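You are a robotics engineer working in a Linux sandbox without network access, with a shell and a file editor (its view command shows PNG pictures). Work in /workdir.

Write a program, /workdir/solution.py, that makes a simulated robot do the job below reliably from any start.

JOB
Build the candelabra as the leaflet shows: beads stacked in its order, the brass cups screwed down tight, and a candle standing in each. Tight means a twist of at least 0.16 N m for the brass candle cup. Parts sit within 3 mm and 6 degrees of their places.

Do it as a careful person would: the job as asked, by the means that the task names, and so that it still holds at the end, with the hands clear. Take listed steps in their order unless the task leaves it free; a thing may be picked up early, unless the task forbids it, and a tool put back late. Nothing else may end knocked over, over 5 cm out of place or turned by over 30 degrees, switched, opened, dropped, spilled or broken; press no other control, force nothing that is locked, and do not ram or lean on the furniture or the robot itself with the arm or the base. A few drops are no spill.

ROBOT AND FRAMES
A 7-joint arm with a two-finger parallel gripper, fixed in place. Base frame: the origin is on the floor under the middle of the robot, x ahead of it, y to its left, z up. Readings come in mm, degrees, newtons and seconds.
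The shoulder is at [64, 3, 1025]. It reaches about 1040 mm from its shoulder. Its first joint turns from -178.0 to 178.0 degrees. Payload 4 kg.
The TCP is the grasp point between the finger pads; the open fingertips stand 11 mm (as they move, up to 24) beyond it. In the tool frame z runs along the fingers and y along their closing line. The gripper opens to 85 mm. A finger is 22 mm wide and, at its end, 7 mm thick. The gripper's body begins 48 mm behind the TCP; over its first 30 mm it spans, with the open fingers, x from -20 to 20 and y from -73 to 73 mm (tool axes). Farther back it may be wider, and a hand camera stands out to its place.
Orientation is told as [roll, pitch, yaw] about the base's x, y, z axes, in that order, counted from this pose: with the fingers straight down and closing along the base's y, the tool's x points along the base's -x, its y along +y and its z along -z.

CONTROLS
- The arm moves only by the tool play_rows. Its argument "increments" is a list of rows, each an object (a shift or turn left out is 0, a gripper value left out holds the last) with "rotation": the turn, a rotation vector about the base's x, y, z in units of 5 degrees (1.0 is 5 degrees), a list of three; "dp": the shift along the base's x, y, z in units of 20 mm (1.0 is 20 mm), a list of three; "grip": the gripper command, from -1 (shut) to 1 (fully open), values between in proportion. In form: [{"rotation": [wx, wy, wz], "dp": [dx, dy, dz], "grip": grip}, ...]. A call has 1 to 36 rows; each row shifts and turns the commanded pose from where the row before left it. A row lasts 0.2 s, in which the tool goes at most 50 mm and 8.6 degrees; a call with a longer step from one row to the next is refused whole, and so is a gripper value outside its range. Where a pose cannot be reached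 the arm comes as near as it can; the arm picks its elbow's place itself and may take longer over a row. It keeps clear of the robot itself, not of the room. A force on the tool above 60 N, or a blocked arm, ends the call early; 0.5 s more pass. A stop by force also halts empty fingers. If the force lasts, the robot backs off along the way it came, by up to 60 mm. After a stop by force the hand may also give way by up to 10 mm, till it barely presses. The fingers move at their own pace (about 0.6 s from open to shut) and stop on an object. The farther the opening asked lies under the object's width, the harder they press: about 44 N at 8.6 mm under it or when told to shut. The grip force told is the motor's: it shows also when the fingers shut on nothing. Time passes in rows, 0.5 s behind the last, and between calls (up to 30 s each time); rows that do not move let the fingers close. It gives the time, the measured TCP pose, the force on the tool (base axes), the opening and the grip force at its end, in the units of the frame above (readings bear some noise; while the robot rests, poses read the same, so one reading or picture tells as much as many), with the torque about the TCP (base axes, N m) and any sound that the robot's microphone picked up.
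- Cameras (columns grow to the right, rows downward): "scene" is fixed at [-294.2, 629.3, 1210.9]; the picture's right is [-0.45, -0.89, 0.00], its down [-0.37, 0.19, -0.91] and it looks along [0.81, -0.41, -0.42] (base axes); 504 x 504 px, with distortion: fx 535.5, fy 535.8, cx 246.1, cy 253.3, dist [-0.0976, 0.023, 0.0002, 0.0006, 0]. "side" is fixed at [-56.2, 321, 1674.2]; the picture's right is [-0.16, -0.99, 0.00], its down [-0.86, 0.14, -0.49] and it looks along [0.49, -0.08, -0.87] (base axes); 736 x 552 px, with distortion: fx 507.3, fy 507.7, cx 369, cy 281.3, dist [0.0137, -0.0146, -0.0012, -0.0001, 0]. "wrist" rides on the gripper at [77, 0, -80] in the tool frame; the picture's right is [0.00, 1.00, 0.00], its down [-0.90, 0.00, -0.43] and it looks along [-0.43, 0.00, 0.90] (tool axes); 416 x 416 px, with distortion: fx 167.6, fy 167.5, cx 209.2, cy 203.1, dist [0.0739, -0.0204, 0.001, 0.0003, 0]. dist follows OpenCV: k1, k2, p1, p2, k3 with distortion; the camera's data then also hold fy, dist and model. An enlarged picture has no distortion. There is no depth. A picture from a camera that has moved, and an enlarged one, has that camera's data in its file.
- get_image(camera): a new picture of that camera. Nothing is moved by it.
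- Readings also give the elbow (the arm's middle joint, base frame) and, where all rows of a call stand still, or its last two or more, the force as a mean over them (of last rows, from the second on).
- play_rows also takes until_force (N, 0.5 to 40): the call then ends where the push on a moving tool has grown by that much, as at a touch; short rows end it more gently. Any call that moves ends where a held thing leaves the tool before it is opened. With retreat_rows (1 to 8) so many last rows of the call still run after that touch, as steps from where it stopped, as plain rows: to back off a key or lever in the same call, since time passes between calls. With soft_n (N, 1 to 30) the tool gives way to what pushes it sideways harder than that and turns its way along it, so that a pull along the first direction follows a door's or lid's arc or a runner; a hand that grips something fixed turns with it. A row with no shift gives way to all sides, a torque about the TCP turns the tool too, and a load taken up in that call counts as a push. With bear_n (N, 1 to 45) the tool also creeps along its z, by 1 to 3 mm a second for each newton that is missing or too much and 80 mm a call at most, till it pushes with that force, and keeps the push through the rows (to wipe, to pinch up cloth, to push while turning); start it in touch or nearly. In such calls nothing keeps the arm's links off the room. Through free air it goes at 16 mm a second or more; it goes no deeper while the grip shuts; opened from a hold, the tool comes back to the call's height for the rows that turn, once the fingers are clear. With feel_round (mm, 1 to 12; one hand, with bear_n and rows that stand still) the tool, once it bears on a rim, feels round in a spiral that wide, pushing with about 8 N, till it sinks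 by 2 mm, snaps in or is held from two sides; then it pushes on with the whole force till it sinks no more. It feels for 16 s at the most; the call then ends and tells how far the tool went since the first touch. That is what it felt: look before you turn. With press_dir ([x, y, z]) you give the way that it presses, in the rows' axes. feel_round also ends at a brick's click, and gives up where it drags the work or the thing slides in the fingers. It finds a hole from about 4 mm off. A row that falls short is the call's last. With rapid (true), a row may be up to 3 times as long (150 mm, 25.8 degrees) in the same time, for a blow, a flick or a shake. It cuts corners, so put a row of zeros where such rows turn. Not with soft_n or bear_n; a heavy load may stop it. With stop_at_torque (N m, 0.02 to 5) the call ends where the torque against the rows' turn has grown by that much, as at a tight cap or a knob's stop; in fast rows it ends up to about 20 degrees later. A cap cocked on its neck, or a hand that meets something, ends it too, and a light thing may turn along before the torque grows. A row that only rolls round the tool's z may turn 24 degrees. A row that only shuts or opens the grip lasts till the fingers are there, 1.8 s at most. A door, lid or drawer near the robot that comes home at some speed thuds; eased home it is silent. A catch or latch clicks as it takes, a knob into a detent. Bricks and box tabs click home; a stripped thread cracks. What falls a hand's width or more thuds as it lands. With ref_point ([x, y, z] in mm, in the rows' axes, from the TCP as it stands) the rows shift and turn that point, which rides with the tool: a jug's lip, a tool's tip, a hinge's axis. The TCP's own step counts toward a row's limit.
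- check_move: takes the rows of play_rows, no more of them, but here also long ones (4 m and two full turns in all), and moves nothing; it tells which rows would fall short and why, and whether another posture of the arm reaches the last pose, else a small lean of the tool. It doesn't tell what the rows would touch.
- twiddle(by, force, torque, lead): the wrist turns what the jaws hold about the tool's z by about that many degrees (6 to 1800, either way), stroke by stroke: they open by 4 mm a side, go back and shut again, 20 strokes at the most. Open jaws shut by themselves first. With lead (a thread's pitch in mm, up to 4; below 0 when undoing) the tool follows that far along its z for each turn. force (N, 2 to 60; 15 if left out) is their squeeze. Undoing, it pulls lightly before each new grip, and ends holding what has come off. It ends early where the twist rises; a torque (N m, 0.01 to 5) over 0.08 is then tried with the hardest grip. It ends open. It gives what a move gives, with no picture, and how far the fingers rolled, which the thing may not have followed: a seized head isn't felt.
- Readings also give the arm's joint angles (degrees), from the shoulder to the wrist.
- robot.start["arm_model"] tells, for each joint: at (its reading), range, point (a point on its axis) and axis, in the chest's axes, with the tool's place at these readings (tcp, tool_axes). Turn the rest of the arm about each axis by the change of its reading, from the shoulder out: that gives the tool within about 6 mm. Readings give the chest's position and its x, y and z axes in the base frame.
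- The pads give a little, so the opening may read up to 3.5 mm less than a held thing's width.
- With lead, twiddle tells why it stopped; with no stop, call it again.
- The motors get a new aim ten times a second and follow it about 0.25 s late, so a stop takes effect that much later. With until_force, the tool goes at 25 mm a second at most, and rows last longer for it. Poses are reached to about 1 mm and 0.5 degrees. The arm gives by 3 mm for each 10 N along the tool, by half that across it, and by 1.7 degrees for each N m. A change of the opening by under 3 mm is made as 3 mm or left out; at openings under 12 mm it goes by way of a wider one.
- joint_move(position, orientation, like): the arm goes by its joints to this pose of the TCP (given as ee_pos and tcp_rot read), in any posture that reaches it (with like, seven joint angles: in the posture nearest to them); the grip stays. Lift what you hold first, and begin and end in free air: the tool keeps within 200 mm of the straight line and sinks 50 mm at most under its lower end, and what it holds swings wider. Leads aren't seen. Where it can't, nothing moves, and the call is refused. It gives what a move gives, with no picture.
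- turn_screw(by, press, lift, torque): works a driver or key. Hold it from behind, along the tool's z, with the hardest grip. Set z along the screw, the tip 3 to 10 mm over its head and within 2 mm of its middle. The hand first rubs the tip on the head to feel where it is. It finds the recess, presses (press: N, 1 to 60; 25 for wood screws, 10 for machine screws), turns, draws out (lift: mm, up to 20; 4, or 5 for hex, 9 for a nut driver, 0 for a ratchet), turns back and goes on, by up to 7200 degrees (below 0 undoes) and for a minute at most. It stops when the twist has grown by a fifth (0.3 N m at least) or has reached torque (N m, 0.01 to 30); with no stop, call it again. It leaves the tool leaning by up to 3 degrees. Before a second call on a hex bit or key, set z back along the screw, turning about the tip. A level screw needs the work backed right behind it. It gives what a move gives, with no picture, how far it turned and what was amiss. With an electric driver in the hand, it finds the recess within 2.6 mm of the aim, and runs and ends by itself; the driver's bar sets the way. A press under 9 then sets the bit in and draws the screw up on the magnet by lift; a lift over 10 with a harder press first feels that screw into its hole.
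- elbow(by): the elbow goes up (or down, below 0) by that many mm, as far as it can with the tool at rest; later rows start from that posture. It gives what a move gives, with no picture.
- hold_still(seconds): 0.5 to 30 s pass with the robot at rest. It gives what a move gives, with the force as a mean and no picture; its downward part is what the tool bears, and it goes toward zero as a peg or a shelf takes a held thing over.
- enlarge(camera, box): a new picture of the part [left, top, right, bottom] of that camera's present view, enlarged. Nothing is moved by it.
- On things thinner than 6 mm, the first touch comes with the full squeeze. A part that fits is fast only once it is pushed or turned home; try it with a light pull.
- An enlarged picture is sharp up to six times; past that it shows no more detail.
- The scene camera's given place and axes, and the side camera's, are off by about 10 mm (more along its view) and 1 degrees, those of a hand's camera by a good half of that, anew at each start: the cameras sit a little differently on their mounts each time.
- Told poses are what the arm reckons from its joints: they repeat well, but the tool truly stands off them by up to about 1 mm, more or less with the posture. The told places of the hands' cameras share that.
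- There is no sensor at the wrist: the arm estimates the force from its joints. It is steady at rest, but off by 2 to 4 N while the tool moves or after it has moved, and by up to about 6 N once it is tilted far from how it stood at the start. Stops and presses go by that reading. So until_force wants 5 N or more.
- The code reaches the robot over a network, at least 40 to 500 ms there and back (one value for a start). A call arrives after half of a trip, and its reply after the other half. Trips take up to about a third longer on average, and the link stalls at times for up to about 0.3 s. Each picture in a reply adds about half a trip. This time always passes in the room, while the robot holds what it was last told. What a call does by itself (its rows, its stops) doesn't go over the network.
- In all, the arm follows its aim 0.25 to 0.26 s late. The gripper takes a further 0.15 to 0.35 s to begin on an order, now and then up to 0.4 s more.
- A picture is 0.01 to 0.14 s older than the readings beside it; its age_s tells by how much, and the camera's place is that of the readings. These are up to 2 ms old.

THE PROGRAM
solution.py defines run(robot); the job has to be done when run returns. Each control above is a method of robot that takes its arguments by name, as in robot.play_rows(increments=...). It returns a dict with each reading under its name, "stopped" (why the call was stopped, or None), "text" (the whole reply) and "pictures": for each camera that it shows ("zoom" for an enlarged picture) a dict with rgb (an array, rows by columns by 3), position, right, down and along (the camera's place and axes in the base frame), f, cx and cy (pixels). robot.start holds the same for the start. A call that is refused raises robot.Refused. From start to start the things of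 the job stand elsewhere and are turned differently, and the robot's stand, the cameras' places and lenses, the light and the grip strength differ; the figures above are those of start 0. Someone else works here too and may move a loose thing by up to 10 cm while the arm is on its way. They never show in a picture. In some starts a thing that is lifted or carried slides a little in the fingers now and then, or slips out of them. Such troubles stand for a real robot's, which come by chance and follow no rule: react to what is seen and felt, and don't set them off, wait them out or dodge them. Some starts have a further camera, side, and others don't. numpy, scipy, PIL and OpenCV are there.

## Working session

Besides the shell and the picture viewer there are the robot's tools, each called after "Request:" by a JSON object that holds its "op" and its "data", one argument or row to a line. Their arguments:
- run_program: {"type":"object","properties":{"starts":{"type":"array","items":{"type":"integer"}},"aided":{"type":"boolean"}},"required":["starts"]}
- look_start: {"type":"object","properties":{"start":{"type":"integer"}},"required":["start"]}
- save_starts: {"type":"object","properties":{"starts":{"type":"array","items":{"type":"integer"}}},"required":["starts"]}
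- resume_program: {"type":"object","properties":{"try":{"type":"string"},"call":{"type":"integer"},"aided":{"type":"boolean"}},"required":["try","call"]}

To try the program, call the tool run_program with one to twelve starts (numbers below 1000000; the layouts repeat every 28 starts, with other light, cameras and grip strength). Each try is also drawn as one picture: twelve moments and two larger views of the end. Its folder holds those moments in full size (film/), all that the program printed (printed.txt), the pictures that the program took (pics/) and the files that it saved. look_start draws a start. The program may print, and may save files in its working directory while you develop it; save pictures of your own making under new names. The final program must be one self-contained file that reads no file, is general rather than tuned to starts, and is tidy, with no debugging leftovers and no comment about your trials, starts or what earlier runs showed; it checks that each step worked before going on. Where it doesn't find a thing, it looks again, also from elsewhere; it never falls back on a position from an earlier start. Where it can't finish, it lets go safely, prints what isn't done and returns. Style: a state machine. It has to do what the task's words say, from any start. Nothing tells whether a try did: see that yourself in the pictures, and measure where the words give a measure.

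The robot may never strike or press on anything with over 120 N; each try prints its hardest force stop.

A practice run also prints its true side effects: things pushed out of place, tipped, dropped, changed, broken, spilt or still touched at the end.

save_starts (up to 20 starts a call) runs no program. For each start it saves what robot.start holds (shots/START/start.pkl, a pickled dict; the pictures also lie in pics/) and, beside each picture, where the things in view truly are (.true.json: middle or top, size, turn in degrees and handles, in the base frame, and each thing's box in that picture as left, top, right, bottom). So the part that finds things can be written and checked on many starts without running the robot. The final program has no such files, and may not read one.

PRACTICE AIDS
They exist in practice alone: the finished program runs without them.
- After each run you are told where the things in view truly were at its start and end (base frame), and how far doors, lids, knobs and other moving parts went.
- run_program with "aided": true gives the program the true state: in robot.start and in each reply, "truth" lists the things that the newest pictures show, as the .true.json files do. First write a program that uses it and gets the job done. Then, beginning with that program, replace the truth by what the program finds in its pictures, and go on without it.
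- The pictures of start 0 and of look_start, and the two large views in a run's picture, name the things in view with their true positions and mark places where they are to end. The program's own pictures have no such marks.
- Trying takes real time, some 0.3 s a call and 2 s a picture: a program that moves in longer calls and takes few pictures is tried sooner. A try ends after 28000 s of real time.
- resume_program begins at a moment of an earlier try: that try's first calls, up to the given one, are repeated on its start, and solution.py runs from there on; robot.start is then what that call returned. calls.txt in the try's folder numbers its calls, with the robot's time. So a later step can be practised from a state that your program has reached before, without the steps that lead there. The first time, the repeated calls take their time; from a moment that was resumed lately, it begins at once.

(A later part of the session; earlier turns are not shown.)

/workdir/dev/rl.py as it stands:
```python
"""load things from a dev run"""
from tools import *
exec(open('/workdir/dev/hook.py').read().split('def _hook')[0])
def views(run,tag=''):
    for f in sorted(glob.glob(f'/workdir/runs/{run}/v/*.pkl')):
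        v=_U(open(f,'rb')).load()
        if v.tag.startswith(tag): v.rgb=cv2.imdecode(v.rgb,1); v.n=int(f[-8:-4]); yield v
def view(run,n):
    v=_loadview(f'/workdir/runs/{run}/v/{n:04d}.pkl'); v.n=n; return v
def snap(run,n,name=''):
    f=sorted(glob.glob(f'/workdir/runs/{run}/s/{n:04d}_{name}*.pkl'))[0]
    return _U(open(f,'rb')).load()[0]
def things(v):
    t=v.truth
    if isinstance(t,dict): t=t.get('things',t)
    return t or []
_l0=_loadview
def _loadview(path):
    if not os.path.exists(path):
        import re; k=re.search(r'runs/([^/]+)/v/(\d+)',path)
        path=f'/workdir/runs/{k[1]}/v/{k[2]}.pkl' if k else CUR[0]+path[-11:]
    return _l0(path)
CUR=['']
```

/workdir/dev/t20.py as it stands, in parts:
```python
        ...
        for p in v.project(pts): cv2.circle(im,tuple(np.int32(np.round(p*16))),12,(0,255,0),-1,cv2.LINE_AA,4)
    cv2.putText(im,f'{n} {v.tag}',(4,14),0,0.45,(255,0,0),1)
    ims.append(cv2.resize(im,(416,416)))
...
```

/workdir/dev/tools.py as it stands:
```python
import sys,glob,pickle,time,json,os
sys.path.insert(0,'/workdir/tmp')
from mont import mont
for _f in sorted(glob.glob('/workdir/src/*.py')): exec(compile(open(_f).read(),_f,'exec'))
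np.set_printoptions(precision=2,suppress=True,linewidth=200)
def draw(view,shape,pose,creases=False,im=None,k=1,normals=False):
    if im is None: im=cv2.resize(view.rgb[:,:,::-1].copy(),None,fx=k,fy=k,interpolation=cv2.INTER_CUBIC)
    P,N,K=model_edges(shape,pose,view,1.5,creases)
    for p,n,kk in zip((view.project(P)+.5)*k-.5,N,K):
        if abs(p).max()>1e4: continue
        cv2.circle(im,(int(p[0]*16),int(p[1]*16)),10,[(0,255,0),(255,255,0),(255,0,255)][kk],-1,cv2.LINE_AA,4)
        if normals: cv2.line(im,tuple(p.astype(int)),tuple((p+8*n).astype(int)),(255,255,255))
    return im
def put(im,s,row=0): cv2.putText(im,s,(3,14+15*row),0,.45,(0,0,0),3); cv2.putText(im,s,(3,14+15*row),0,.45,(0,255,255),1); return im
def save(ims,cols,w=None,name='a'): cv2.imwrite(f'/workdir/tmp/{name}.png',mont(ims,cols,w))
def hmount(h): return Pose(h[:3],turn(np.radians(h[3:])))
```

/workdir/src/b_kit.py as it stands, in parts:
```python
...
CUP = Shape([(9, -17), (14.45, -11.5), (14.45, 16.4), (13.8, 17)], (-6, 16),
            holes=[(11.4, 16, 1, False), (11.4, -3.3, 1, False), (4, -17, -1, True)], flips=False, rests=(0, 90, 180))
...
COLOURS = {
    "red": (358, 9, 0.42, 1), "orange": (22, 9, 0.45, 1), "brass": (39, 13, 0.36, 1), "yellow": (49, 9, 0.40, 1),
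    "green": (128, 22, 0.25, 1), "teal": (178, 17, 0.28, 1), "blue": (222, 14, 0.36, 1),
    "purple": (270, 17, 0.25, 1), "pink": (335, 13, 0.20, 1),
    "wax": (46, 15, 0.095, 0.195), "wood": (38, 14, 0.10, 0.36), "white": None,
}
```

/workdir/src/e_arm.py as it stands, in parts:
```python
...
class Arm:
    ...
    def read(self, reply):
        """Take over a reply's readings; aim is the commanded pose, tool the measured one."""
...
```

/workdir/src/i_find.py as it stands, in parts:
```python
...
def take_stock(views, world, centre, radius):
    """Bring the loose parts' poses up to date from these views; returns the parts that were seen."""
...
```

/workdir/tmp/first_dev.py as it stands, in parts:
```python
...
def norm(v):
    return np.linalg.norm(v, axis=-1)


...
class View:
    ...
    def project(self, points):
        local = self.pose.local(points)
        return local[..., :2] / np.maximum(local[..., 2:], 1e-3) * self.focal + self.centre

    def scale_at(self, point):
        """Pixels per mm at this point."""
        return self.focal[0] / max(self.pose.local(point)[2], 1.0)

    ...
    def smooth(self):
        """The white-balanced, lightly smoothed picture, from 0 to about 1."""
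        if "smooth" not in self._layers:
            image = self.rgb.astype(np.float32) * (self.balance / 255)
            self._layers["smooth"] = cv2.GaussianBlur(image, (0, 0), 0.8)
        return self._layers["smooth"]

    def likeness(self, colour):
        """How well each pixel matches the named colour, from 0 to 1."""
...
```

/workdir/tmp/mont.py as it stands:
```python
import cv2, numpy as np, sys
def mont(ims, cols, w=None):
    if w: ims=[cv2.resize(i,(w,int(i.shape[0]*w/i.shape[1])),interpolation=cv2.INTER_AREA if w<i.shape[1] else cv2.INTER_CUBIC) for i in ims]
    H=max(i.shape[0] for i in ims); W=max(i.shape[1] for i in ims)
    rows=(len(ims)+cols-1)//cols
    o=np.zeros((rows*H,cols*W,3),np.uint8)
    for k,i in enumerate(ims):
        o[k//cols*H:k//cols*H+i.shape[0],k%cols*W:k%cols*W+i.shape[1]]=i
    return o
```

Request:
{"op": "resume_program", "data": {
  "try": "021_start19",
  "call": 381,
  "aided": true
}}

```text
start 19: the program ran to its end; ended at 1924 s after 699 calls; force stops 0; side effects: none; picture: runs/027_start19/film.png
truly, at the start (base frame, mm): candelabra base middle [539.0, 589.0, 825.0], turned 129.0 degrees; teal cone bead middle [757.0, 303.0, 761.0], turned 20.0 degrees; yellow ball bead middle [786.0, 194.0, 763.0], turned 22.0 degrees; red disc bead middle [196.0, 449.0, 757.0], turned -7.0 degrees; purple hexagon bead middle [694.0, 194.0, 759.0], turned 6.0 degrees; pink ball bead middle [344.0, 505.0, 763.0], turned 8.0 degrees; green cube bead middle [660.0, 286.0, 762.0], turned -57.0 degrees; orange disc bead middle [247.0, 643.0, 757.0], turned -62.0 degrees; blue ball bead middle [308.0, 407.0, 763.0], turned 5.0 degrees; red cone bead middle [707.0, 78.0, 761.0], turned 96.0 degrees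; yellow cube bead middle [113.0, 480.0, 755.0], turned 140.0 degrees; blue disc bead middle [457.0, 438.0, 757.0], turned -138.0 degrees; white hexagon bead middle [269.0, 346.0, 756.0], turned -59.0 degrees; candle middle [472.0, 276.0, 805.0], turned -45.0 degrees; candle middle [511.0, 237.0, 805.0], turned -45.0 degrees; candle middle [550.0, 198.0, 805.0], turned -45.0 degrees
truly, at the end (base frame, mm): candelabra base middle [539.0, 592.0, 824.0], turned 131.0 degrees; teal cone bead middle [600.0, 512.0, 791.0], turned 48.0 degrees; yellow ball bead middle [604.0, 515.0, 817.0], turned 47.0 degrees; red disc bead middle [607.0, 518.0, 838.0], turned 45.0 degrees; purple hexagon bead middle [534.0, 588.0, 788.0], turned -49.0 degrees; pink ball bead middle [537.0, 591.0, 812.0], turned -52.0 degrees; green cube bead middle [541.0, 594.0, 838.0], turned 40.0 degrees; orange disc bead middle [544.0, 597.0, 859.0], turned -102.0 degrees; blue ball bead middle [547.0, 600.0, 880.0], turned 67.0 degrees; red cone bead middle [469.0, 663.0, 789.0], turned 171.0 degrees; yellow cube bead middle [472.0, 666.0, 814.0], turned 42.0 degrees; blue disc bead middle [475.0, 669.0, 834.0], turned -144.0 degrees; white hexagon bead middle [477.0, 671.0, 852.0], turned 130.0 degrees; candle middle [617.0, 529.0, 911.0], turned 46.0 degrees; candle middle [487.0, 681.0, 927.0], turned 74.0 degrees; candle middle [558.0, 610.0, 959.0], turned -117.0 degrees
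done: cup on the short rod
[618] pick, cup on the medium rod: it has been moved
[622] look, cup on the medium rod: it isn't where it was
[630] look, cup on the medium rod: it isn't where it was
[638] look, cup on the medium rod: it isn't where it was
[646] look, cup on the medium rod: it isn't where it was
[654] look, cup on the medium rod: it isn't where it was
done: cup on the medium rod
done: cup on the tall rod
done: candle on the short rod
done: candle on the medium rod
done: candle on the tall rod
The candelabra is built.
t 1924.2 calls 1080 cpu 76
```

```bash
cd /workdir; grep "^---\|^  \.\|!!!" runs/027_start19/log.txt | cut -c1-250 | grep -v "twist" | head -150
```

```text
--- choose blue ball on the tall rod (call 381, t 0)
--- look cup on the short rod (call 381, t 0)
  . stock candle 0.99 56.67 [472.91 276.79 801.7 ] [ 0.01 -0.02  1.  ]
  . stock cup 0.7 42.33 [450.19 363.16 765.58] [-0.03  0.01  1.  ]
--- pick cup on the short rod (call 385, t 712.9)
  . grasp 6.56 30.0 [ 0.   -5.4  14.35] 7.0
  . confirm 0.57 [450.19 363.08 765.42] [ 0.01 -0.08 -0.16  0.19  0.02 -0.  ]
--- carry cup on the short rod (call 392, t 730.6)
  . held 31 0.65 [ 0.4  0.5  0.4 -1.9] 29 0.61 [-0.5  0.5  1.4 -1.8] 32 0.67 [ 0.6  0.5  0.6 -1.2] 36 0.83 [-0.1  0.5  0.4 -4.3]
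  . base [-0.49  0.31  0.36  0.02  0.01  0.27]
--- mount cup on the short rod (call 395, t 736.9)
  . entered 2.66
  . caught 0.53
--- screw cup on the short rod (call 403, t 753.2)
  . trial [-0.01 -0.03  0.05 -0.   -0.04]
  . trial [0.29 0.03 0.12 0.23 0.09]
  . trial [ 0.13  0.01  0.05  0.13 -0.02]
  . trial [0.18 0.14 0.12 0.2  0.15]
  . trial [0.25 0.15 0.26 0.15 0.06]
  . trial [ 0.17 -0.01 -0.09  0.03  0.17]
  . trial [0.45 0.35 0.19 0.   0.12]
--- check cup on the short rod (call 576, t 1015.2)
  . seated 0.73 [ 0.54 -0.13 -1.96 -0.13  1.08  0.  ]
--- choose cup on the short rod (call 577, t 1015.2)
--- look cup on the medium rod (call 577, t 1015.2)
  . stock cup 0.72 28.0 [312.2  270.62 752.83] [-0.73 -0.68  0.03]
--- pick cup on the medium rod (call 581, t 1021.4)
  . grasp 5.71 80.0 [  0.   -19.01   8.35] 0.0
  . confirm 0.91 [312.44 270.9  753.43] [ 0.24  0.27  0.61 -0.81 -0.83 -0.  ]
--- carry cup on the medium rod (call 588, t 1041.4)
  . held 45 0.71 [ 0.   0.3  0.  -0.4] 45 0.71 [-0.   0.3  0.1 -0.5] 45 0.72 [-0.1  0.3  0.2 -0.5] 45 0.72 [-0.1  0.3  0.3 -0.6]
--- set_down cup on the medium rod (call 590, t 1047.0)
--- let_go cup on the medium rod (call 592, t 1050.3)
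--- recover cup on the medium rod (call 594, t 1053.2)
--- look cup on the medium rod (call 594, t 1053.2)
  . stock cup 0.77 29.83 [184.14 512.83 763.09] [ 1.    0.01 -0.02]
--- pick cup on the medium rod (call 598, t 1059.2)
  . grasp 4.89 -30.0 [-0.    9.86 14.08] 0.0
  . confirm 0.68 [184.13 512.92 763.16] [-0.01  0.09  0.07 -0.14 -0.05  0.  ]
--- carry cup on the medium rod (call 605, t 1081.3)
  . held -11 0.12 [ 0.4 -0.   0.2  0.3] 11 0.54 [ 1.1 -0.   2.   0. ] 11 0.53 [ 1.  -0.   2.1  0.1] 11 0.5 [ 0.5  0.   3.2 -2.6]
--- set_down cup on the medium rod (call 607, t 1086.7)
--- let_go cup on the medium rod (call 609, t 1089.9)
--- recover cup on the medium rod (call 611, t 1092.9)
--- look cup on the medium rod (call 611, t 1092.9)
  . stock cup 0.64 34.87 [182.85 517.33 765.98] [-0.02 -0.    1.  ]
--- pick cup on the medium rod (call 616, t 1098.9)
  . grasp 7.45 50.0 [ 0.   -9.8  13.23] 7.0
  . confirm 0.27 [182.86 517.36 765.98] [ 0.01  0.03 -0.    0.21  0.04  0.  ]
!!! it has been moved
--- recover cup on the medium rod (call 618, t 1106.2)
--- look cup on the medium rod (call 618, t 1106.2)
!!! it isn't where it was
--- recover cup on the medium rod (call 622, t 1110.2)
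--- look cup on the medium rod (call 622, t 1110.2)
--- search cup on the medium rod (call 622, t 1110.2)
  . stock cup 0.5 8.05 [185.35 516.6  759.78] [-0.91  0.32 -0.26]
--- look cup on the medium rod (call 626, t 1114.9)
!!! it isn't where it was
--- recover cup on the medium rod (call 630, t 1119.8)
--- look cup on the medium rod (call 630, t 1119.8)
--- search cup on the medium rod (call 630, t 1119.8)
  . stock cup 0.55 7.63 [183.18 516.46 762.58] [-0.03 -0.    1.  ]
--- look cup on the medium rod (call 634, t 1124.5)
!!! it isn't where it was
--- recover cup on the medium rod (call 638, t 1129.8)
--- look cup on the medium rod (call 638, t 1129.8)
--- search cup on the medium rod (call 638, t 1129.8)
  . stock cup 0.5 6.54 [181.77 516.44 762.5 ] [ 0.11 -0.02  0.99]
--- look cup on the medium rod (call 642, t 1133.8)
!!! it isn't where it was
--- recover cup on the medium rod (call 646, t 1138.2)
--- look cup on the medium rod (call 646, t 1138.2)
--- search cup on the medium rod (call 646, t 1138.2)
  . stock cup 0.71 20.48 [181.93 516.42 765.71] [-0.04  0.01  1.  ]
--- look cup on the medium rod (call 650, t 1142.2)
!!! it isn't where it was
--- recover cup on the medium rod (call 654, t 1146.2)
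--- look cup on the medium rod (call 654, t 1146.2)
--- search cup on the medium rod (call 654, t 1146.2)
  . stock cup 0.71 16.96 [181.71 516.6  766.21] [-0.05 -0.01  1.  ]
--- look cup on the medium rod (call 658, t 1150.2)
  . stock cup 0.43 13.91 [183.71 516.07 763.07] [-0.03  0.    1.  ]
--- pick cup on the medium rod (call 662, t 1154.2)
  . grasp 7.72 50.0 [  0.   -11.87  14.96] 7.0
  . confirm 0.44 [183.7  516.07 762.8 ] [-0.02 -0.01 -0.27 -0.06 -0.06 -0.  ]
--- carry cup on the medium rod (call 668, t 1167.6)
  . held -3 0.32 [ 0.9  0.2  0.6 -0.8] 20 0.47 [ 5.3  0.1 -5.  -0.5] 42 0.73 [ 3.3  0.5 -0.8  1.4] 52 0.9 [ 3.7  0.4 -0.   4.9]
  . base [-0.98  0.82  0.1   0.    0.    0.78]
--- set_aside cup on the medium rod (call 671, t 1172.8)
--- carry cup on the medium rod (call 671, t 1172.8)
  . held 27 0.44 [-0.2  0.1 -0.1  1.4] 18 0.56 [-6.3  0.1  5.7  0.9] 18 0.57 [-6.4  0.1  6.   1.5] 29 0.73 [-6.1  0.   6.9  4.7]
--- set_down cup on the medium rod (call 673, t 1179.7)
--- let_go cup on the medium rod (call 675, t 1183.0)
--- recover cup on the medium rod (call 677, t 1185.6)
--- look cup on the medium rod (call 677, t 1185.6)
  . stock cup 0.4 13.33 [185.72 515.53 764.29] [-0.04 -0.01  1.  ]
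--- pick cup on the medium rod (call 681, t 1190.1)
  . grasp 7.48 50.0 [ 0.   -9.8  13.23] 7.0
  . confirm 0.41 [185.73 515.42 764.08] [ 0.02 -0.1  -0.21 -0.35 -0.08  0.  ]
--- carry cup on the medium rod (call 687, t 1204.2)
  . held 21 0.65 [1.1 0.4 0.6 0.6] 16 0.54 [ 3.7  0.1 -3.5 -0.2] 47 0.82 [ 2.5  0.5 -0.4  1.8] 54 0.92 [ 2.6  0.5 -0.   3.3]
  . base [-0.72  0.83  0.1   0.    0.    0.87]
--- mount cup on the medium rod (call 690, t 1209.8)
  . entered 0.63
  . caught -0.28
--- screw cup on the medium rod (call 697, t 1225.9)
  . trial [-0.2  -0.17 -0.03 -0.13 -0.12]
  . trial [-0.05  0.18 -0.    0.02  0.03]
  . trial [ 0.08 -0.02 -0.17 -0.19 -0.04]
  . trial [0.07 0.1  0.17 0.03 0.15]
  . trial [ 0.02 -0.14  0.05 -0.09  0.01]
  . trial [ 0.2   0.25  0.1   0.02 -0.  ]
  . trial [0.58 0.35 0.31 0.44 0.18]
--- check cup on the medium rod (call 818, t 1432.7)
  . seated 0.89 [-0.16  0.01  0.07  0.31 -0.21 -0.  ]
--- choose cup on the medium rod (call 819, t 1432.7)
--- look cup on the tall rod (call 819, t 1432.7)
  . stock candle 0.94 48.53 [510.18 237.87 803.7 ] [-0. -0.  1.]
  . stock candle 0.96 44.82 [471.34 276.46 803.09] [-0. -0.  1.]
  . stock candle 0.99 43.9 [548.6  199.39 802.85] [-0. -0.  1.]
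  . stock cup 0.73 41.79 [449.03 189.43 765.46] [-0.01 -0.01  1.  ]
--- pick cup on the tall rod (call 824, t 1442.3)
  . grasp 0.85 0.0 [ 0.   0.  10.8] 0.0
  . confirm 0.32 [449.09 189.35 765.05] [ 0.06 -0.07 -0.42  0.57  0.15 -0.  ]
--- carry cup on the tall rod (call 830, t 1473.4)
  . held 40 1.0 [-0.2  0.2 -0.1 -0.5] 38 0.98 [-0.1  0.2 -0.2 -0.5] 40 1.0 [-0.5  0.2  0.1 -0.6] 40 0.97 [-0.6  0.2  0.1 -0.8]
--- set_down cup on the tall rod (call 832, t 1477.5)
--- let_go cup on the tall rod (call 834, t 1481.0)
--- recover cup on the tall rod (call 836, t 1484.0)
--- look cup on the tall rod (call 836, t 1484.0)
  . stock cup 0.75 44.02 [183.91 515.02 765.08] [-0.01  0.01  1.  ]
--- pick cup on the tall rod (call 840, t 1490.1)
  . grasp 7.25 40.0 [ 0.   -8.23 14.8 ] 7.0
  . confirm 0.5 [184.02 514.99 764.83] [ 0.11 -0.04 -0.25 -0.02 -0.47  0.  ]
--- carry cup on the tall rod (call 847, t 1511.9)
  . held 56 0.91 [ 0.7 -0.1  0.7 -0.3] 48 0.92 [-0.  -0.1  1.3 -0.8] 61 0.9 [ 0.8 -0.1  1.2  0.8] 62 0.9 [ 0.8 -0.1  1.2  1.1]
  . base [-0.63  2.01 -0.22  0.02  0.02  1.74]
--- mount cup on the tall rod (call 855, t 1525.0)
  . entered 1.88
  . caught -0.09
--- screw cup on the tall rod (call 862, t 1542.9)
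  . trial [ 0.01 -0.09  0.02 -0.13 -0.  ]
  . trial [-0.06 -0.12 -0.16  0.01 -0.01]
  . trial [ 0.27 -0.04  0.03  0.11  0.18]
  . trial [ 0.07  0.06 -0.01 -0.04  0.02]
  . trial [ 0.12  0.09  0.12 -0.04  0.03]
  . trial [0.18 0.26 0.16 0.22 0.11]
  . trial [-0.03 -0.1   0.03  0.18  0.12]
  . trial [0.33 0.31 0.28 0.51 0.46]
```

```bash
cd /workdir; grep "twist\|trial\|^--- screw" runs/027_start19/log.txt | awk '/trial/{print prev, $0} {prev=$0} /^---/{print}' ; cd dev; cat > t24.py <<'EOF'
from rl import *
run=sys.argv[1]; ims=[]
for n in map(int,sys.argv[2:]):
    v=view(run,n); ims.append(put(v.rgb[:,:,::-1].copy(),f'{n} {v.tag}')); 
save(ims,4,390)
EOF
grep picture ../runs/027_start19/log.txt | awk '{n=substr($1,2)+0; if(n>610&&n<665) printf "%s %s; ",$1,$3}'; python t24.py 027_start19 613 616 618 620 622 624 626 628
```

```text
--- screw cup on the short rod (call 403, t 753.2)
  . twist 45.0 42.04 507.04   . trial [-0.01 -0.03  0.05 -0.   -0.04]
  . twist 45.0 38.13 605.18   . trial [0.29 0.03 0.12 0.23 0.09]
  . twist 45.0 45.0 1430.18   . trial [ 0.13  0.01  0.05  0.13 -0.02]
  . twist 45.0 30.3 1475.48   . trial [0.18 0.14 0.12 0.2  0.15]
  . twist 45.0 11.54 1502.02   . trial [0.25 0.15 0.26 0.15 0.06]
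  . twist 45.0 12.53 1529.55   . trial [ 0.17 -0.01 -0.09  0.03  0.17]
  . twist 45.0 19.11 1563.66   . trial [0.45 0.35 0.19 0.   0.12]
--- screw cup on the medium rod (call 697, t 1225.9)
  . twist 75.0 75.16 765.16   . trial [-0.2  -0.17 -0.03 -0.13 -0.12]
  . twist 75.0 67.96 848.12   . trial [-0.05  0.18 -0.    0.02  0.03]
  . twist 75.0 74.94 1088.06   . trial [ 0.08 -0.02 -0.17 -0.19 -0.04]
  . twist 45.0 21.62 1404.02   . trial [0.07 0.1  0.17 0.03 0.15]
  . twist 45.0 10.82 1429.84   . trial [ 0.02 -0.14  0.05 -0.09  0.01]
  . twist 45.0 24.56 1469.4   . trial [ 0.2   0.25  0.1   0.02 -0.  ]
  . twist 45.0 6.39 1490.79   . trial [0.58 0.35 0.31 0.44 0.18]
--- screw cup on the tall rod (call 862, t 1542.9)
  . twist 60.0 36.93 231.93   . trial [ 0.01 -0.09  0.02 -0.13 -0.  ]
  . twist 60.0 56.88 543.81   . trial [-0.06 -0.12 -0.16  0.01 -0.01]
  . twist 60.0 18.47 877.27   . trial [ 0.27 -0.04  0.03  0.11  0.18]
  . twist 60.0 59.98 1132.25   . trial [ 0.07  0.06 -0.01 -0.04  0.02]
  . twist 45.0 45.0 1427.4   . trial [ 0.12  0.09  0.12 -0.04  0.03]
  . twist 45.0 38.92 1481.32   . trial [0.18 0.26 0.16 0.22 0.11]
  . twist 45.0 21.66 1517.98   . trial [-0.03 -0.1   0.03  0.18  0.12]
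  . twist 45.0 44.76 1577.74   . trial [0.33 0.31 0.28 0.51 0.46]
#613 look; #616 look; #618 pick; #620 look; #622 look; #624 search; #626 search; #628 look; #630 look; #632 search; #634 search; #636 look; #638 look; #640 search; #642 search; #644 look; #646 look; #648 search; #650 search; #652 look; #654 look; #656 search; #658 search; #660 look; #662 look; #664 pick; 
```

View /workdir/tmp/a.png

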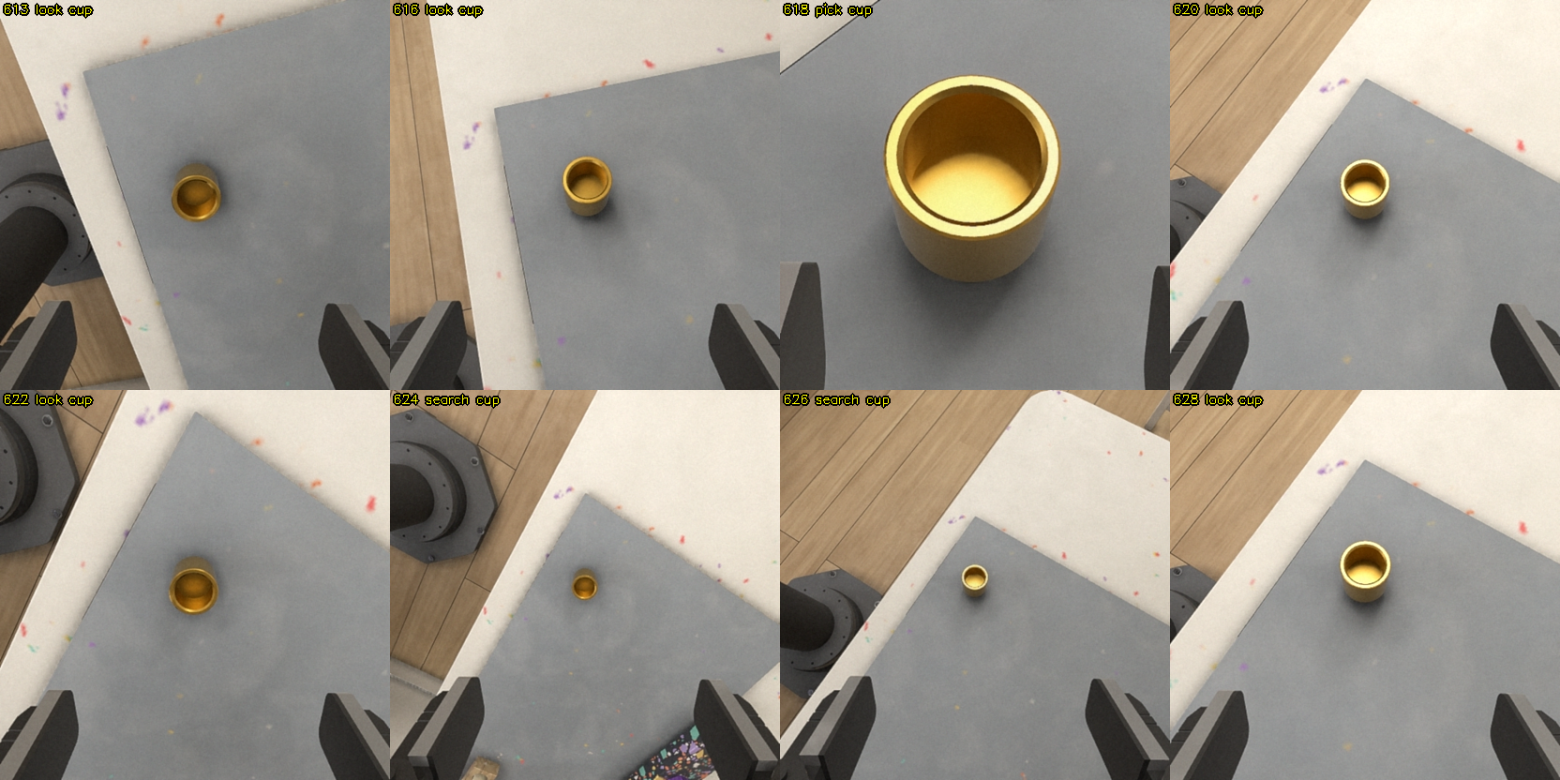

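```bash
cd /workdir/dev; cat > t25.py <<'EOF'
from rl import *
ims=[]
for run,n in (('027_start19',618),('027_start19',620),('027_start19',622),('021_start19',388),('021_start19',429),('021_start5',475)):
    v=view(run,n); h,s,val=cv2.split(cv2.cvtColor(v.smooth(),cv2.COLOR_RGB2HSV))
    c=v.project(v.subject).astype(int); r=int(28*v.scale_at(v.subject))
    def crop(im): 
        im=im[max(0,c[1]-r):c[1]+r,max(0,c[0]-r):c[0]+r]; return cv2.resize(im,(250,250),interpolation=cv2.INTER_NEAREST)
    ims+=[crop(v.rgb[:,:,::-1]),crop(cv2.applyColorMap(np.uint8(np.clip((h-20)*5,0,255)),cv2.COLORMAP_JET)),crop(cv2.applyColorMap(np.uint8(np.clip(s*500,0,255)),cv2.COLORMAP_JET))]
save(ims,6)
EOF
python t25.py
```

```text
(no output)
```

View /workdir/tmp/a.png

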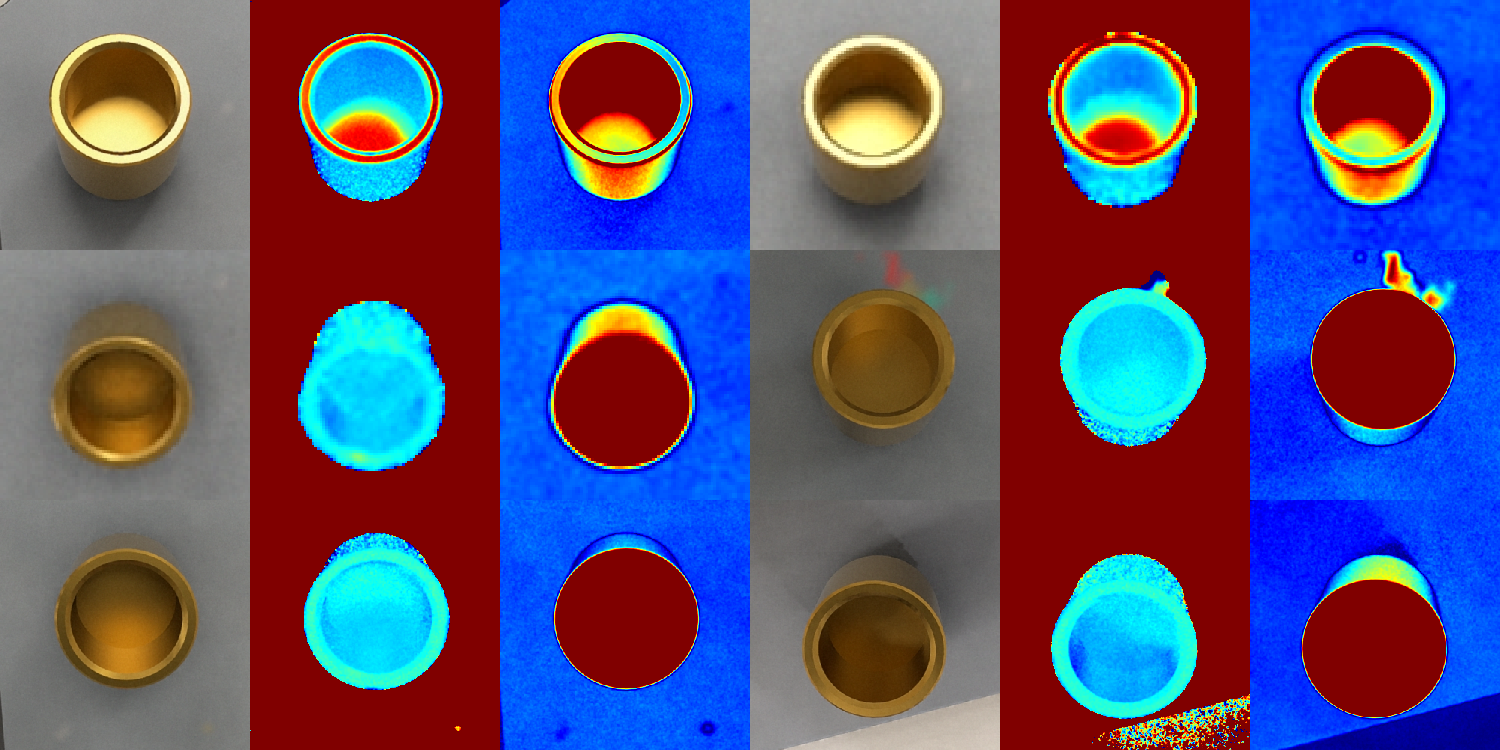

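```bash
cd /workdir/dev; cat t9.py | head -50; cat > t26.py <<'EOF'
"""cup fits in all recorded 'look cup' / 'search cup' view pairs, and confirm views"""
from rl import *
from rl import _U
import tools
NOTE=[]
tools.note=lambda *a:NOTE.append(a)
def test(verbose=False):
    res=[]
    for run in [f'021_start{s}' for s in (0,1,3,5,6,10,14,18,19,24)]+['027_start19']:
        lines=open(f'../runs/{run}/log.txt').read().split('\n'); blocks=[]
        for l in lines:
            if l.startswith('--- '): blocks.append([l.split()[1],l.split()[2],int(l.split('call ')[1].split(',')[0]),[]])
            elif ' picture ' in l and blocks: blocks[-1][3].append(int(l.split()[0][1:]))
        for st,name,n0,pics in blocks:
            if st=='look' and name=='cup' and len(pics)==2:
                job=snap(run,n0,'look'); vs=[view(run,n) for n in pics]
                for p in job.world.parts:
                    if p.name=='cup': p.colour=COL; p.shape=CUP
                NOTE.clear(); take_stock(vs,job.world,vs[0].subject,115)
                cups=[a for a in NOTE if a[1]=='cup']
                near=[a for a in cups if norm(a[4]-vs[0].subject)<25]
                res.append((run,n0,near[0][2:] if near else None,len(cups)))
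                if verbose: print(run,n0,[(round(a[2],2),round(a[3]),a[4],a[5]) for a in cups])
    return res
if __name__=='__main__':
    COL=sys.argv[1]
    if len(sys.argv)>2: COLOURS[COL]=eval(sys.argv[2])
    r=test(True); ok=[x[2] for x in r if x[2]]
    print(len(r),len(ok),'support',np.percentile([x[0] for x in ok],[0,10,50]),'score',np.percentile([x[1] for x in ok],[0,10,50]))
EOF
time python t26.py brass > ../tmp/o1.txt & time python t26.py gold "(46,18,0.2,1)" > ../tmp/o2.txt; wait; tail -1 ../tmp/o1.txt ../tmp/o2.txt; sed 's/np.float64//g; s/array//g' ../tmp/o2.txt | cut -c1-200
```

```text
from sv import *
ims=[]
for s in ([int(a) for a in sys.argv[1:]] or STARTS):
    G,W=world_of(s); t0=time.time(); V=G['near']+G['full']
    seen=take_stock(V,W,W.mat.p,620); T=truth(s); out=[]
    for p in W.parts:
        if not p.pose: out.append(f'{p.name} MISSING'); continue
        c=[t for t in T if t['name'].startswith(p.name)]; tilt=angle_between(p.pose.axis,UP)/DEG
        if p.shape.flips: tilt=min(tilt,180-tilt)
        if p.name=='cup': out.append('cup(%.0f,%.0f,%.0f t%.0f s%.2f)'%(*W.mat.local(p.pose.p),tilt,p.fit.support)); continue
        if not c: continue
        t=min(c,key=lambda t:norm(t['centre']-p.pose.p)); e=p.pose.p-t['centre']
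        if norm(e)>3 or abs(tilt-min(t['tilt'],180-t['tilt']))>8 or p.fit.support<.6: out.append('%s e%s t%.0f/%d s%.2f'%(p.name,e.round(0),tilt,t['tilt'],p.fit.support))
    print(s,W.mat.local(W.rack.p)[:2],'%.1fs'%(time.time()-t0),*out,sep=' | ')
    for v in G['near']:
        im=None
        for p in seen: im=draw(v,p.shape,p.pose,im=im)
        ims.append(im)
save(ims[:16],4)
021_start0 312 [((0.74), 47, ([582.22, 161.33, 765.89]), ([0.02, 0.01, 1.  ]))]
021_start0 370 [((0.44), 12, ([366.1 , 143.64, 753.81]), ([-0.71, -0.71, -0.03]))]
021_start0 387 [((0.88), 48, ([680.13, -57.09, 764.22]), ([0.  , 0.01, 1.  ]))]
021_start0 447 [((0.86), 41, ([353.88, 565.48, 765.02]), ([-0.  , -0.01,  1.  ]))]
021_start1 292 [((0.89), 52, ([660.62, 159.63, 765.68]), ([ 0.01, -0.  ,  1.  ]))]
021_start1 347 [((0.85), 45, ([503.41, 178.06, 764.8 ]), ([-0.01, -0.01,  1.  ]))]
021_start1 422 [((0.84), 41, ([497.86, 526.21, 764.38]), ([-0.02, -0.01,  1.  ]))]
021_start1 437 [((0.89), 38, ([491.45, 540.4 , 763.97]), ([-0.59,  0.81,  0.  ]))]
021_start1 454 [((0.89), 36, ([286.16, 386.73, 761.5 ]), ([ 1.  , -0.01,  0.01]))]
021_start1 471 [((0.89), 47, ([287.24, 389.56, 765.07]), ([-0.  ,  0.01,  1.  ]))]
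021_start3 309 [((0.96), 56, ([488.79, 470.16, 766.51]), ([ 0.01, -0.01,  1.  ])), ((0.78), 45, ([547.82, 406.95, 766.07]), ([-0.02,  0.02,  1.  ]))]
021_start3 385 [((0.89), 53, ([381.41, 272.36, 765.87]), ([0.01, 0.01, 1.  ]))]
021_start3 439 [((0.85), 44, ([489.26, 469.7 , 765.23]), ([-0.01,  0.  ,  1.  ]))]
021_start5 301 [((0.72), 44, ([537.11, 314.95, 765.68]), ([-0.02,  0.01,  1.  ]))]
021_start5 387 [((0.86), 43, ([425.32, 292.9 , 764.73]), ([-0.02,  0.  ,  1.  ]))]
021_start5 469 [((0.89), 53, ([629.87,  39.93, 765.21]), ([-0.  , -0.01,  1.  ]))]
021_start6 303 [((0.83), 44, ([442.37, 453.87, 766.06]), ([-0.02, -0.  ,  1.  ]))]
021_start6 309 [((0.79), 43, ([442.16, 453.77, 766.09]), ([-0.02, -0.01,  1.  ]))]
021_start6 367 [((0.77), 50, ([175.79, 287.47, 753.78]), ([-0.7 , -0.72, -0.03])), ((0.88), 47, ([259.31, 286.52, 766.03]), ([0.  , 0.01, 1.  ]))]
021_start6 426 [((0.64), 24, ([175.44, 287.63, 752.9 ]), ([-0.69, -0.72,  0.02]))]
021_start6 441 [((0.67), 26, ([191.97, 259.23, 753.35]), ([-0.69, -0.72, -0.03]))]
021_start6 458 [((0.92), 40, ([392.07, 446.93, 763.01]), ([ 0.51, -0.86, -0.01]))]
021_start6 478 [((0.77), 40, ([395.56, 444.6 , 765.68]), ([-0.02, -0.  ,  1.  ]))]
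021_start10 323 [((0.87), 51, ([390.88, 555.93, 765.61]), ([-0.02,  0.  ,  1.  ]))]
021_start10 377 [((0.91), 42, ([336.43, 136.65, 753.44]), ([-0.79, -0.61,  0.02])), ((0.6), 3, ([435.71, 194.22, 763.18]), ([ 0.69, -0.71, -0.14]))]
021_start10 395 [((0.94), 46, ([339.56, 484.66, 763.15]), ([-0.51,  0.86, -0.  ]))]
021_start10 417 [((0.83), 40, ([332.06, 486.07, 765.84]), ([-0.01, -0.01,  1.  ]))]
021_start10 471 [((0.78), 38, ([157.65, 429.38, 765.32]), ([ 0.01, -0.  ,  1.  ]))]
021_start14 287 [((0.82), 47, ([767.19, 193.17, 765.67]), ([-0.01, -0.01,  1.  ]))]
021_start14 375 [((0.79), 37, ([493.73,  91.43, 753.72]), ([-0.67, -0.74,  0.04]))]
021_start14 391 [((0.88), 57, ([381.49, 317.9 , 765.95]), ([-0.,  0.,  1.]))]
021_start14 446 [((0.85), 44, ([305.66, 472.69, 766.01]), ([-0.  , -0.01,  1.  ]))]
021_start14 452 [((0.9), 52, ([305.21, 472.14, 766.09]), ([-0.01,  0.  ,  1.  ]))]
021_start18 313 [((0.89), 52, ([770.1 , 165.03, 766.68]), ([-0.01, -0.01,  1.  ]))]
021_start18 372 [((0.87), 46, ([287.07, 491.82, 766.33]), ([-0.01, -0.  ,  1.  ]))]
021_start18 496 [((0.9), 47, ([164.58, 519.46, 753.85]), ([-0.71,  0.7 , -0.  ]))]
021_start18 513 [((0.94), 41, ([219.43, 411.08, 763.25]), ([0.87, 0.5 , 0.01]))]
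021_start18 532 [((0.87), 47, ([671.67, -38.86, 765.9 ]), ([-0.01,  0.  ,  1.  ]))]
021_start19 381 [((0.77), 43, ([449.85, 363.56, 765.66]), ([-0.02,  0.  ,  1.  ]))]
021_start19 422 [((0.82), 45, ([198.17, 528.83, 765.76]), ([-0.02, -0.  ,  1.  ]))]
021_start19 442 [((0.83), 44, ([196.81, 529.02, 765.88]), ([-0.02, -0.  ,  1.  ]))]
021_start19 492 [((0.86), 33, ([675.9 , 532.86, 754.49]), ([-0.91, -0.41, -0.01]))]
021_start19 502 [((0.84), 35, ([675.55, 532.14, 753.97]), ([-0.9 , -0.43,  0.03]))]
021_start19 506 [((0.85), 35, ([676.22, 532.29, 753.25]), ([-0.91, -0.41,  0.01]))]
021_start19 510 [((0.88), 36, ([676.15, 532.42, 753.47]), ([-0.91, -0.41, -0.01]))]
021_start19 514 [((0.86), 35, ([676.27, 532.37, 753.29]), ([-0.91, -0.41,  0.01]))]
021_start19 518 [((0.82), 34, ([675.95, 532.12, 753.53]), ([-0.91, -0.42,  0.02]))]
021_start24 291 [((0.88), 49, ([472.42, 254.76, 765.44]), ([-0.02,  0.01,  1.  ]))]
021_start24 361 [((0.91), 49, ([632.28,  91.5 , 765.89]), ([-0.01, -0.  ,  1.  ]))]
021_start24 419 [((0.83), 39, ([300.96, 425.73, 765.42]), ([-0.01, -0.  ,  1.  ]))]
027_start19 381 [((0.78), 47, ([450.14, 363.19, 765.61]), ([-0.03,  0.01,  1.  ]))]
027_start19 577 [((0.46), 11, ([312.25, 270.59, 752.9 ]), ([-0.73, -0.68,  0.01]))]
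027_start19 594 [((0.77), 31, ([184.14, 512.84, 763.11]), ([ 1.  ,  0.01, -0.02]))]
027_start19 611 [((0.83), 44, ([182.82, 517.34, 766.35]), ([-0.02,  0.  ,  1.  ]))]
027_start19 618 [((0.76), 29, ([182.37, 516.43, 765.96]), ([-0.  , -0.02,  1.  ]))]
027_start19 626 [((0.76), 30, ([182.44, 516.6 , 766.08]), ([-0.01, -0.01,  1.  ]))]
027_start19 634 [((0.82), 36, ([182.15, 516.51, 766.11]), ([-0.01, -0.  ,  1.  ]))]
027_start19 642 [((0.79), 39, ([182.47, 516.53, 766.1 ]), ([-0.02, -0.  ,  1.  ]))]
027_start19 650 [((0.79), 37, ([182.13, 516.51, 765.74]), ([-0.01,  0.  ,  1.  ]))]
027_start19 658 [((0.81), 41, ([182.18, 516.43, 766.02]), ([-0.02, -0.  ,  1.  ]))]
027_start19 677 [((0.77), 35, ([184.38, 515.75, 766.95]), ([-0.03, -0.01,  1.  ]))]
027_start19 819 [((0.87), 48, ([449.02, 189.4 , 765.54]), ([-0.01, -0.01,  1.  ]))]
027_start19 836 [((0.88), 51, ([183.97, 515.05, 765.04]), ([-0.02,  0.01,  1.  ]))]
63 63 support [0.44 0.76 0.85] score [11.4  31.1  42.79]
real	0m29.958s
user	0m29.625s
sys	0m0.132s

real	0m36.282s
user	1m5.546s
sys	0m0.336s
tail: option used in invalid context -- 1
```

```bash
cd /workdir/dev; tail -n1 ../tmp/o1.txt; (python t26.py gold "(46,18,0.24,1)" > ../tmp/o1.txt &  python t26.py gold "(46,18,0.28,1)" > ../tmp/o2.txt; wait); for f in o1 o2; do tail -n1 ../tmp/$f.txt; sed 's/np.float64//g; s/array//g' ../tmp/$f.txt | grep "start0 370\|start19 577\|start6 4[24]\|start10 377\|start19 6[12]\|start5 301"| cut -c1-200; done; python t24.py 021_start0 372 374 378;  cp ../tmp/a.png ../tmp/b.png
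```

```text
63 57 support [0.4  0.53 0.71] score [11.81 19.68 36.51]
63 63 support [0.46 0.66 0.83] score [12.56 26.18 40.91]
021_start0 370 [((0.46), 14, ([366.13, 143.65, 753.83]), ([-0.71, -0.71, -0.03]))]
021_start5 301 [((0.7), 43, ([537.11, 314.95, 765.67]), ([-0.02,  0.01,  1.  ]))]
021_start6 426 [((0.65), 26, ([175.44, 287.63, 752.9 ]), ([-0.69, -0.72,  0.02]))]
021_start6 441 [((0.68), 28, ([191.97, 259.24, 753.43]), ([-0.69, -0.72, -0.03]))]
021_start10 377 [((0.92), 43, ([336.44, 136.65, 753.45]), ([-0.79, -0.61,  0.02])), ((0.71), 6, ([442.57, 186.1 , 763.18]), ([ 0.69, -0.71, -0.12]))]
027_start19 577 [((0.49), 13, ([312.26, 270.56, 752.97]), ([-0.73, -0.68,  0.01]))]
027_start19 611 [((0.8), 43, ([182.8 , 517.31, 766.3 ]), ([-0.02,  0.  ,  1.  ]))]
027_start19 618 [((0.66), 21, ([182.41, 516.36, 765.84]), ([-0.01, -0.01,  1.  ]))]
027_start19 626 [((0.65), 23, ([182.53, 516.72, 765.89]), ([-0.01, -0.02,  1.  ]))]
63 63 support [0.42 0.59 0.78] score [16.53 19.91 39.33]
021_start0 370 [((0.58), 21, ([366.17, 143.68, 753.9 ]), ([-0.69, -0.72,  0.02]))]
021_start5 301 [((0.68), 42, ([537.12, 314.95, 765.67]), ([-0.02,  0.01,  1.  ]))]
021_start6 426 [((0.66), 27, ([175.44, 287.6 , 752.95]), ([-0.69, -0.72,  0.02]))]
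021_start6 441 [((0.72), 31, ([192.03, 259.26, 753.58]), ([-0.69, -0.72, -0.01]))]
021_start10 377 [((0.93), 43, ([336.44, 136.64, 753.46]), ([-0.79, -0.61,  0.02]))]
027_start19 577 [((0.56), 17, ([312.24, 270.61, 752.88]), ([-0.73, -0.68,  0.02]))]
027_start19 611 [((0.74), 41, ([182.8 , 517.31, 766.31]), ([-0.02,  0.  ,  1.  ]))]
027_start19 618 [((0.62), 17, ([182.4 , 516.48, 765.91]), ([-0.01, -0.02,  1.  ]))]
027_start19 626 [((0.42), 17, ([183.86, 516.06, 763.83]), ([-0.06,  0.02,  1.  ]))]Traceback (most recent call last):
  File "/workdir/dev/t24.py", line 4, in <module>
    v=view(run,n); ims.append(put(v.rgb[:,:,::-1].copy(),f'{n} {v.tag}'));
  File "/workdir/dev/rl.py", line 9, in view
    v=_loadview(f'/workdir/runs/{run}/v/{n:04d}.pkl'); v.n=n; return v
  File "/workdir/dev/rl.py", line 22, in _loadview
    return _l0(path)
  File "<string>", line 22, in _loadview
FileNotFoundError: [Errno 2] No such file or directory: '/workdir/runs/021_start0/v/0378.pkl'
```

View /workdir/tmp/a.png

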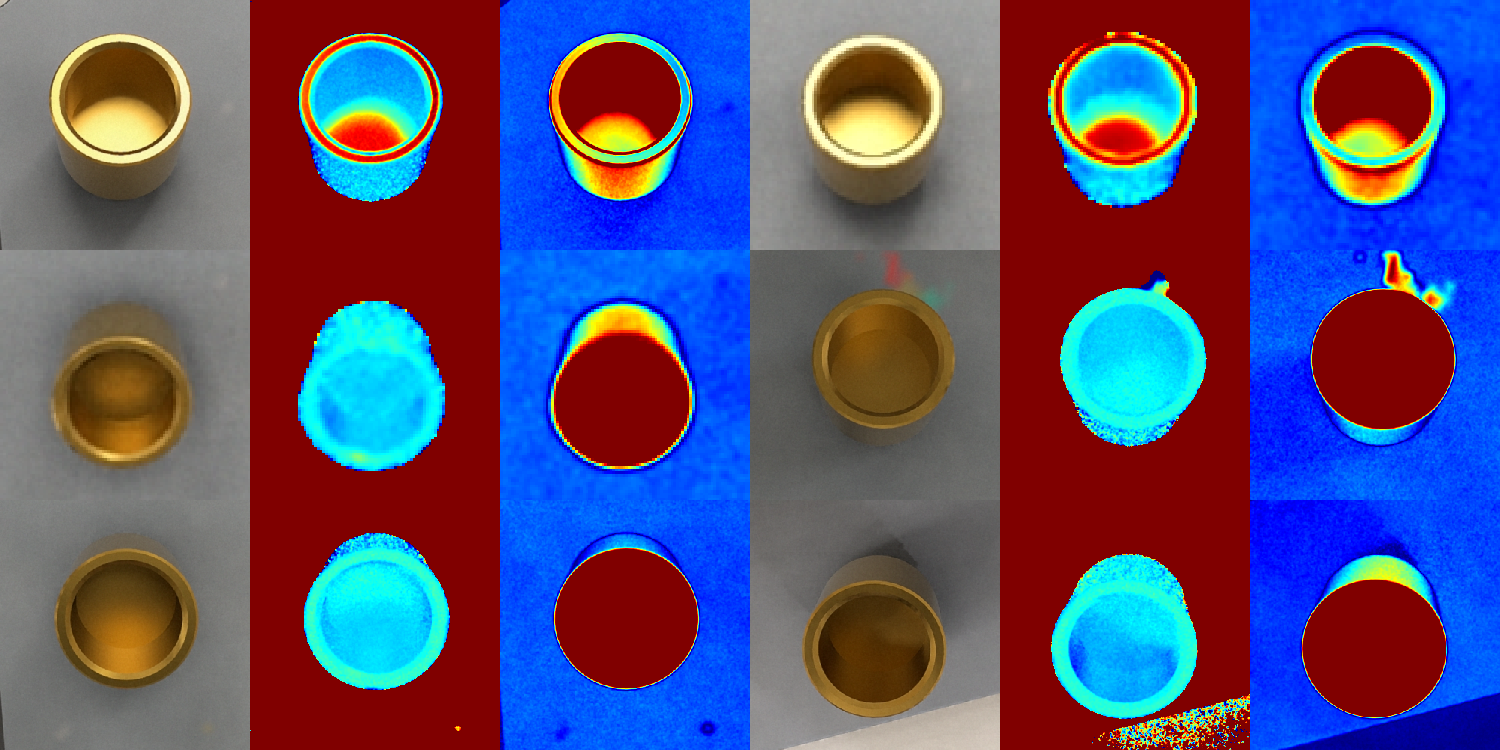

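```bash
cd /workdir/dev; cat > t27.py <<'EOF'
from rl import *
COLOURS['gold']=(46,18,0.22,1); ims=[]
for run,n in (('021_start0',372),('021_start0',374),('027_start19',579),('027_start19',581),('021_start10',379),('021_start10',381)):
    try: v=view(run,n)
    except Exception as e: print(e); continue
    ims+=[v.rgb[:,:,::-1],cv2.cvtColor(np.uint8(255*v.likeness('gold')),cv2.COLOR_GRAY2BGR)]
save(ims,4,380)
EOF
python t27.py
```

```text
[Errno 2] No such file or directory: '/workdir/runs/021_start10/v/0381.pkl'
```

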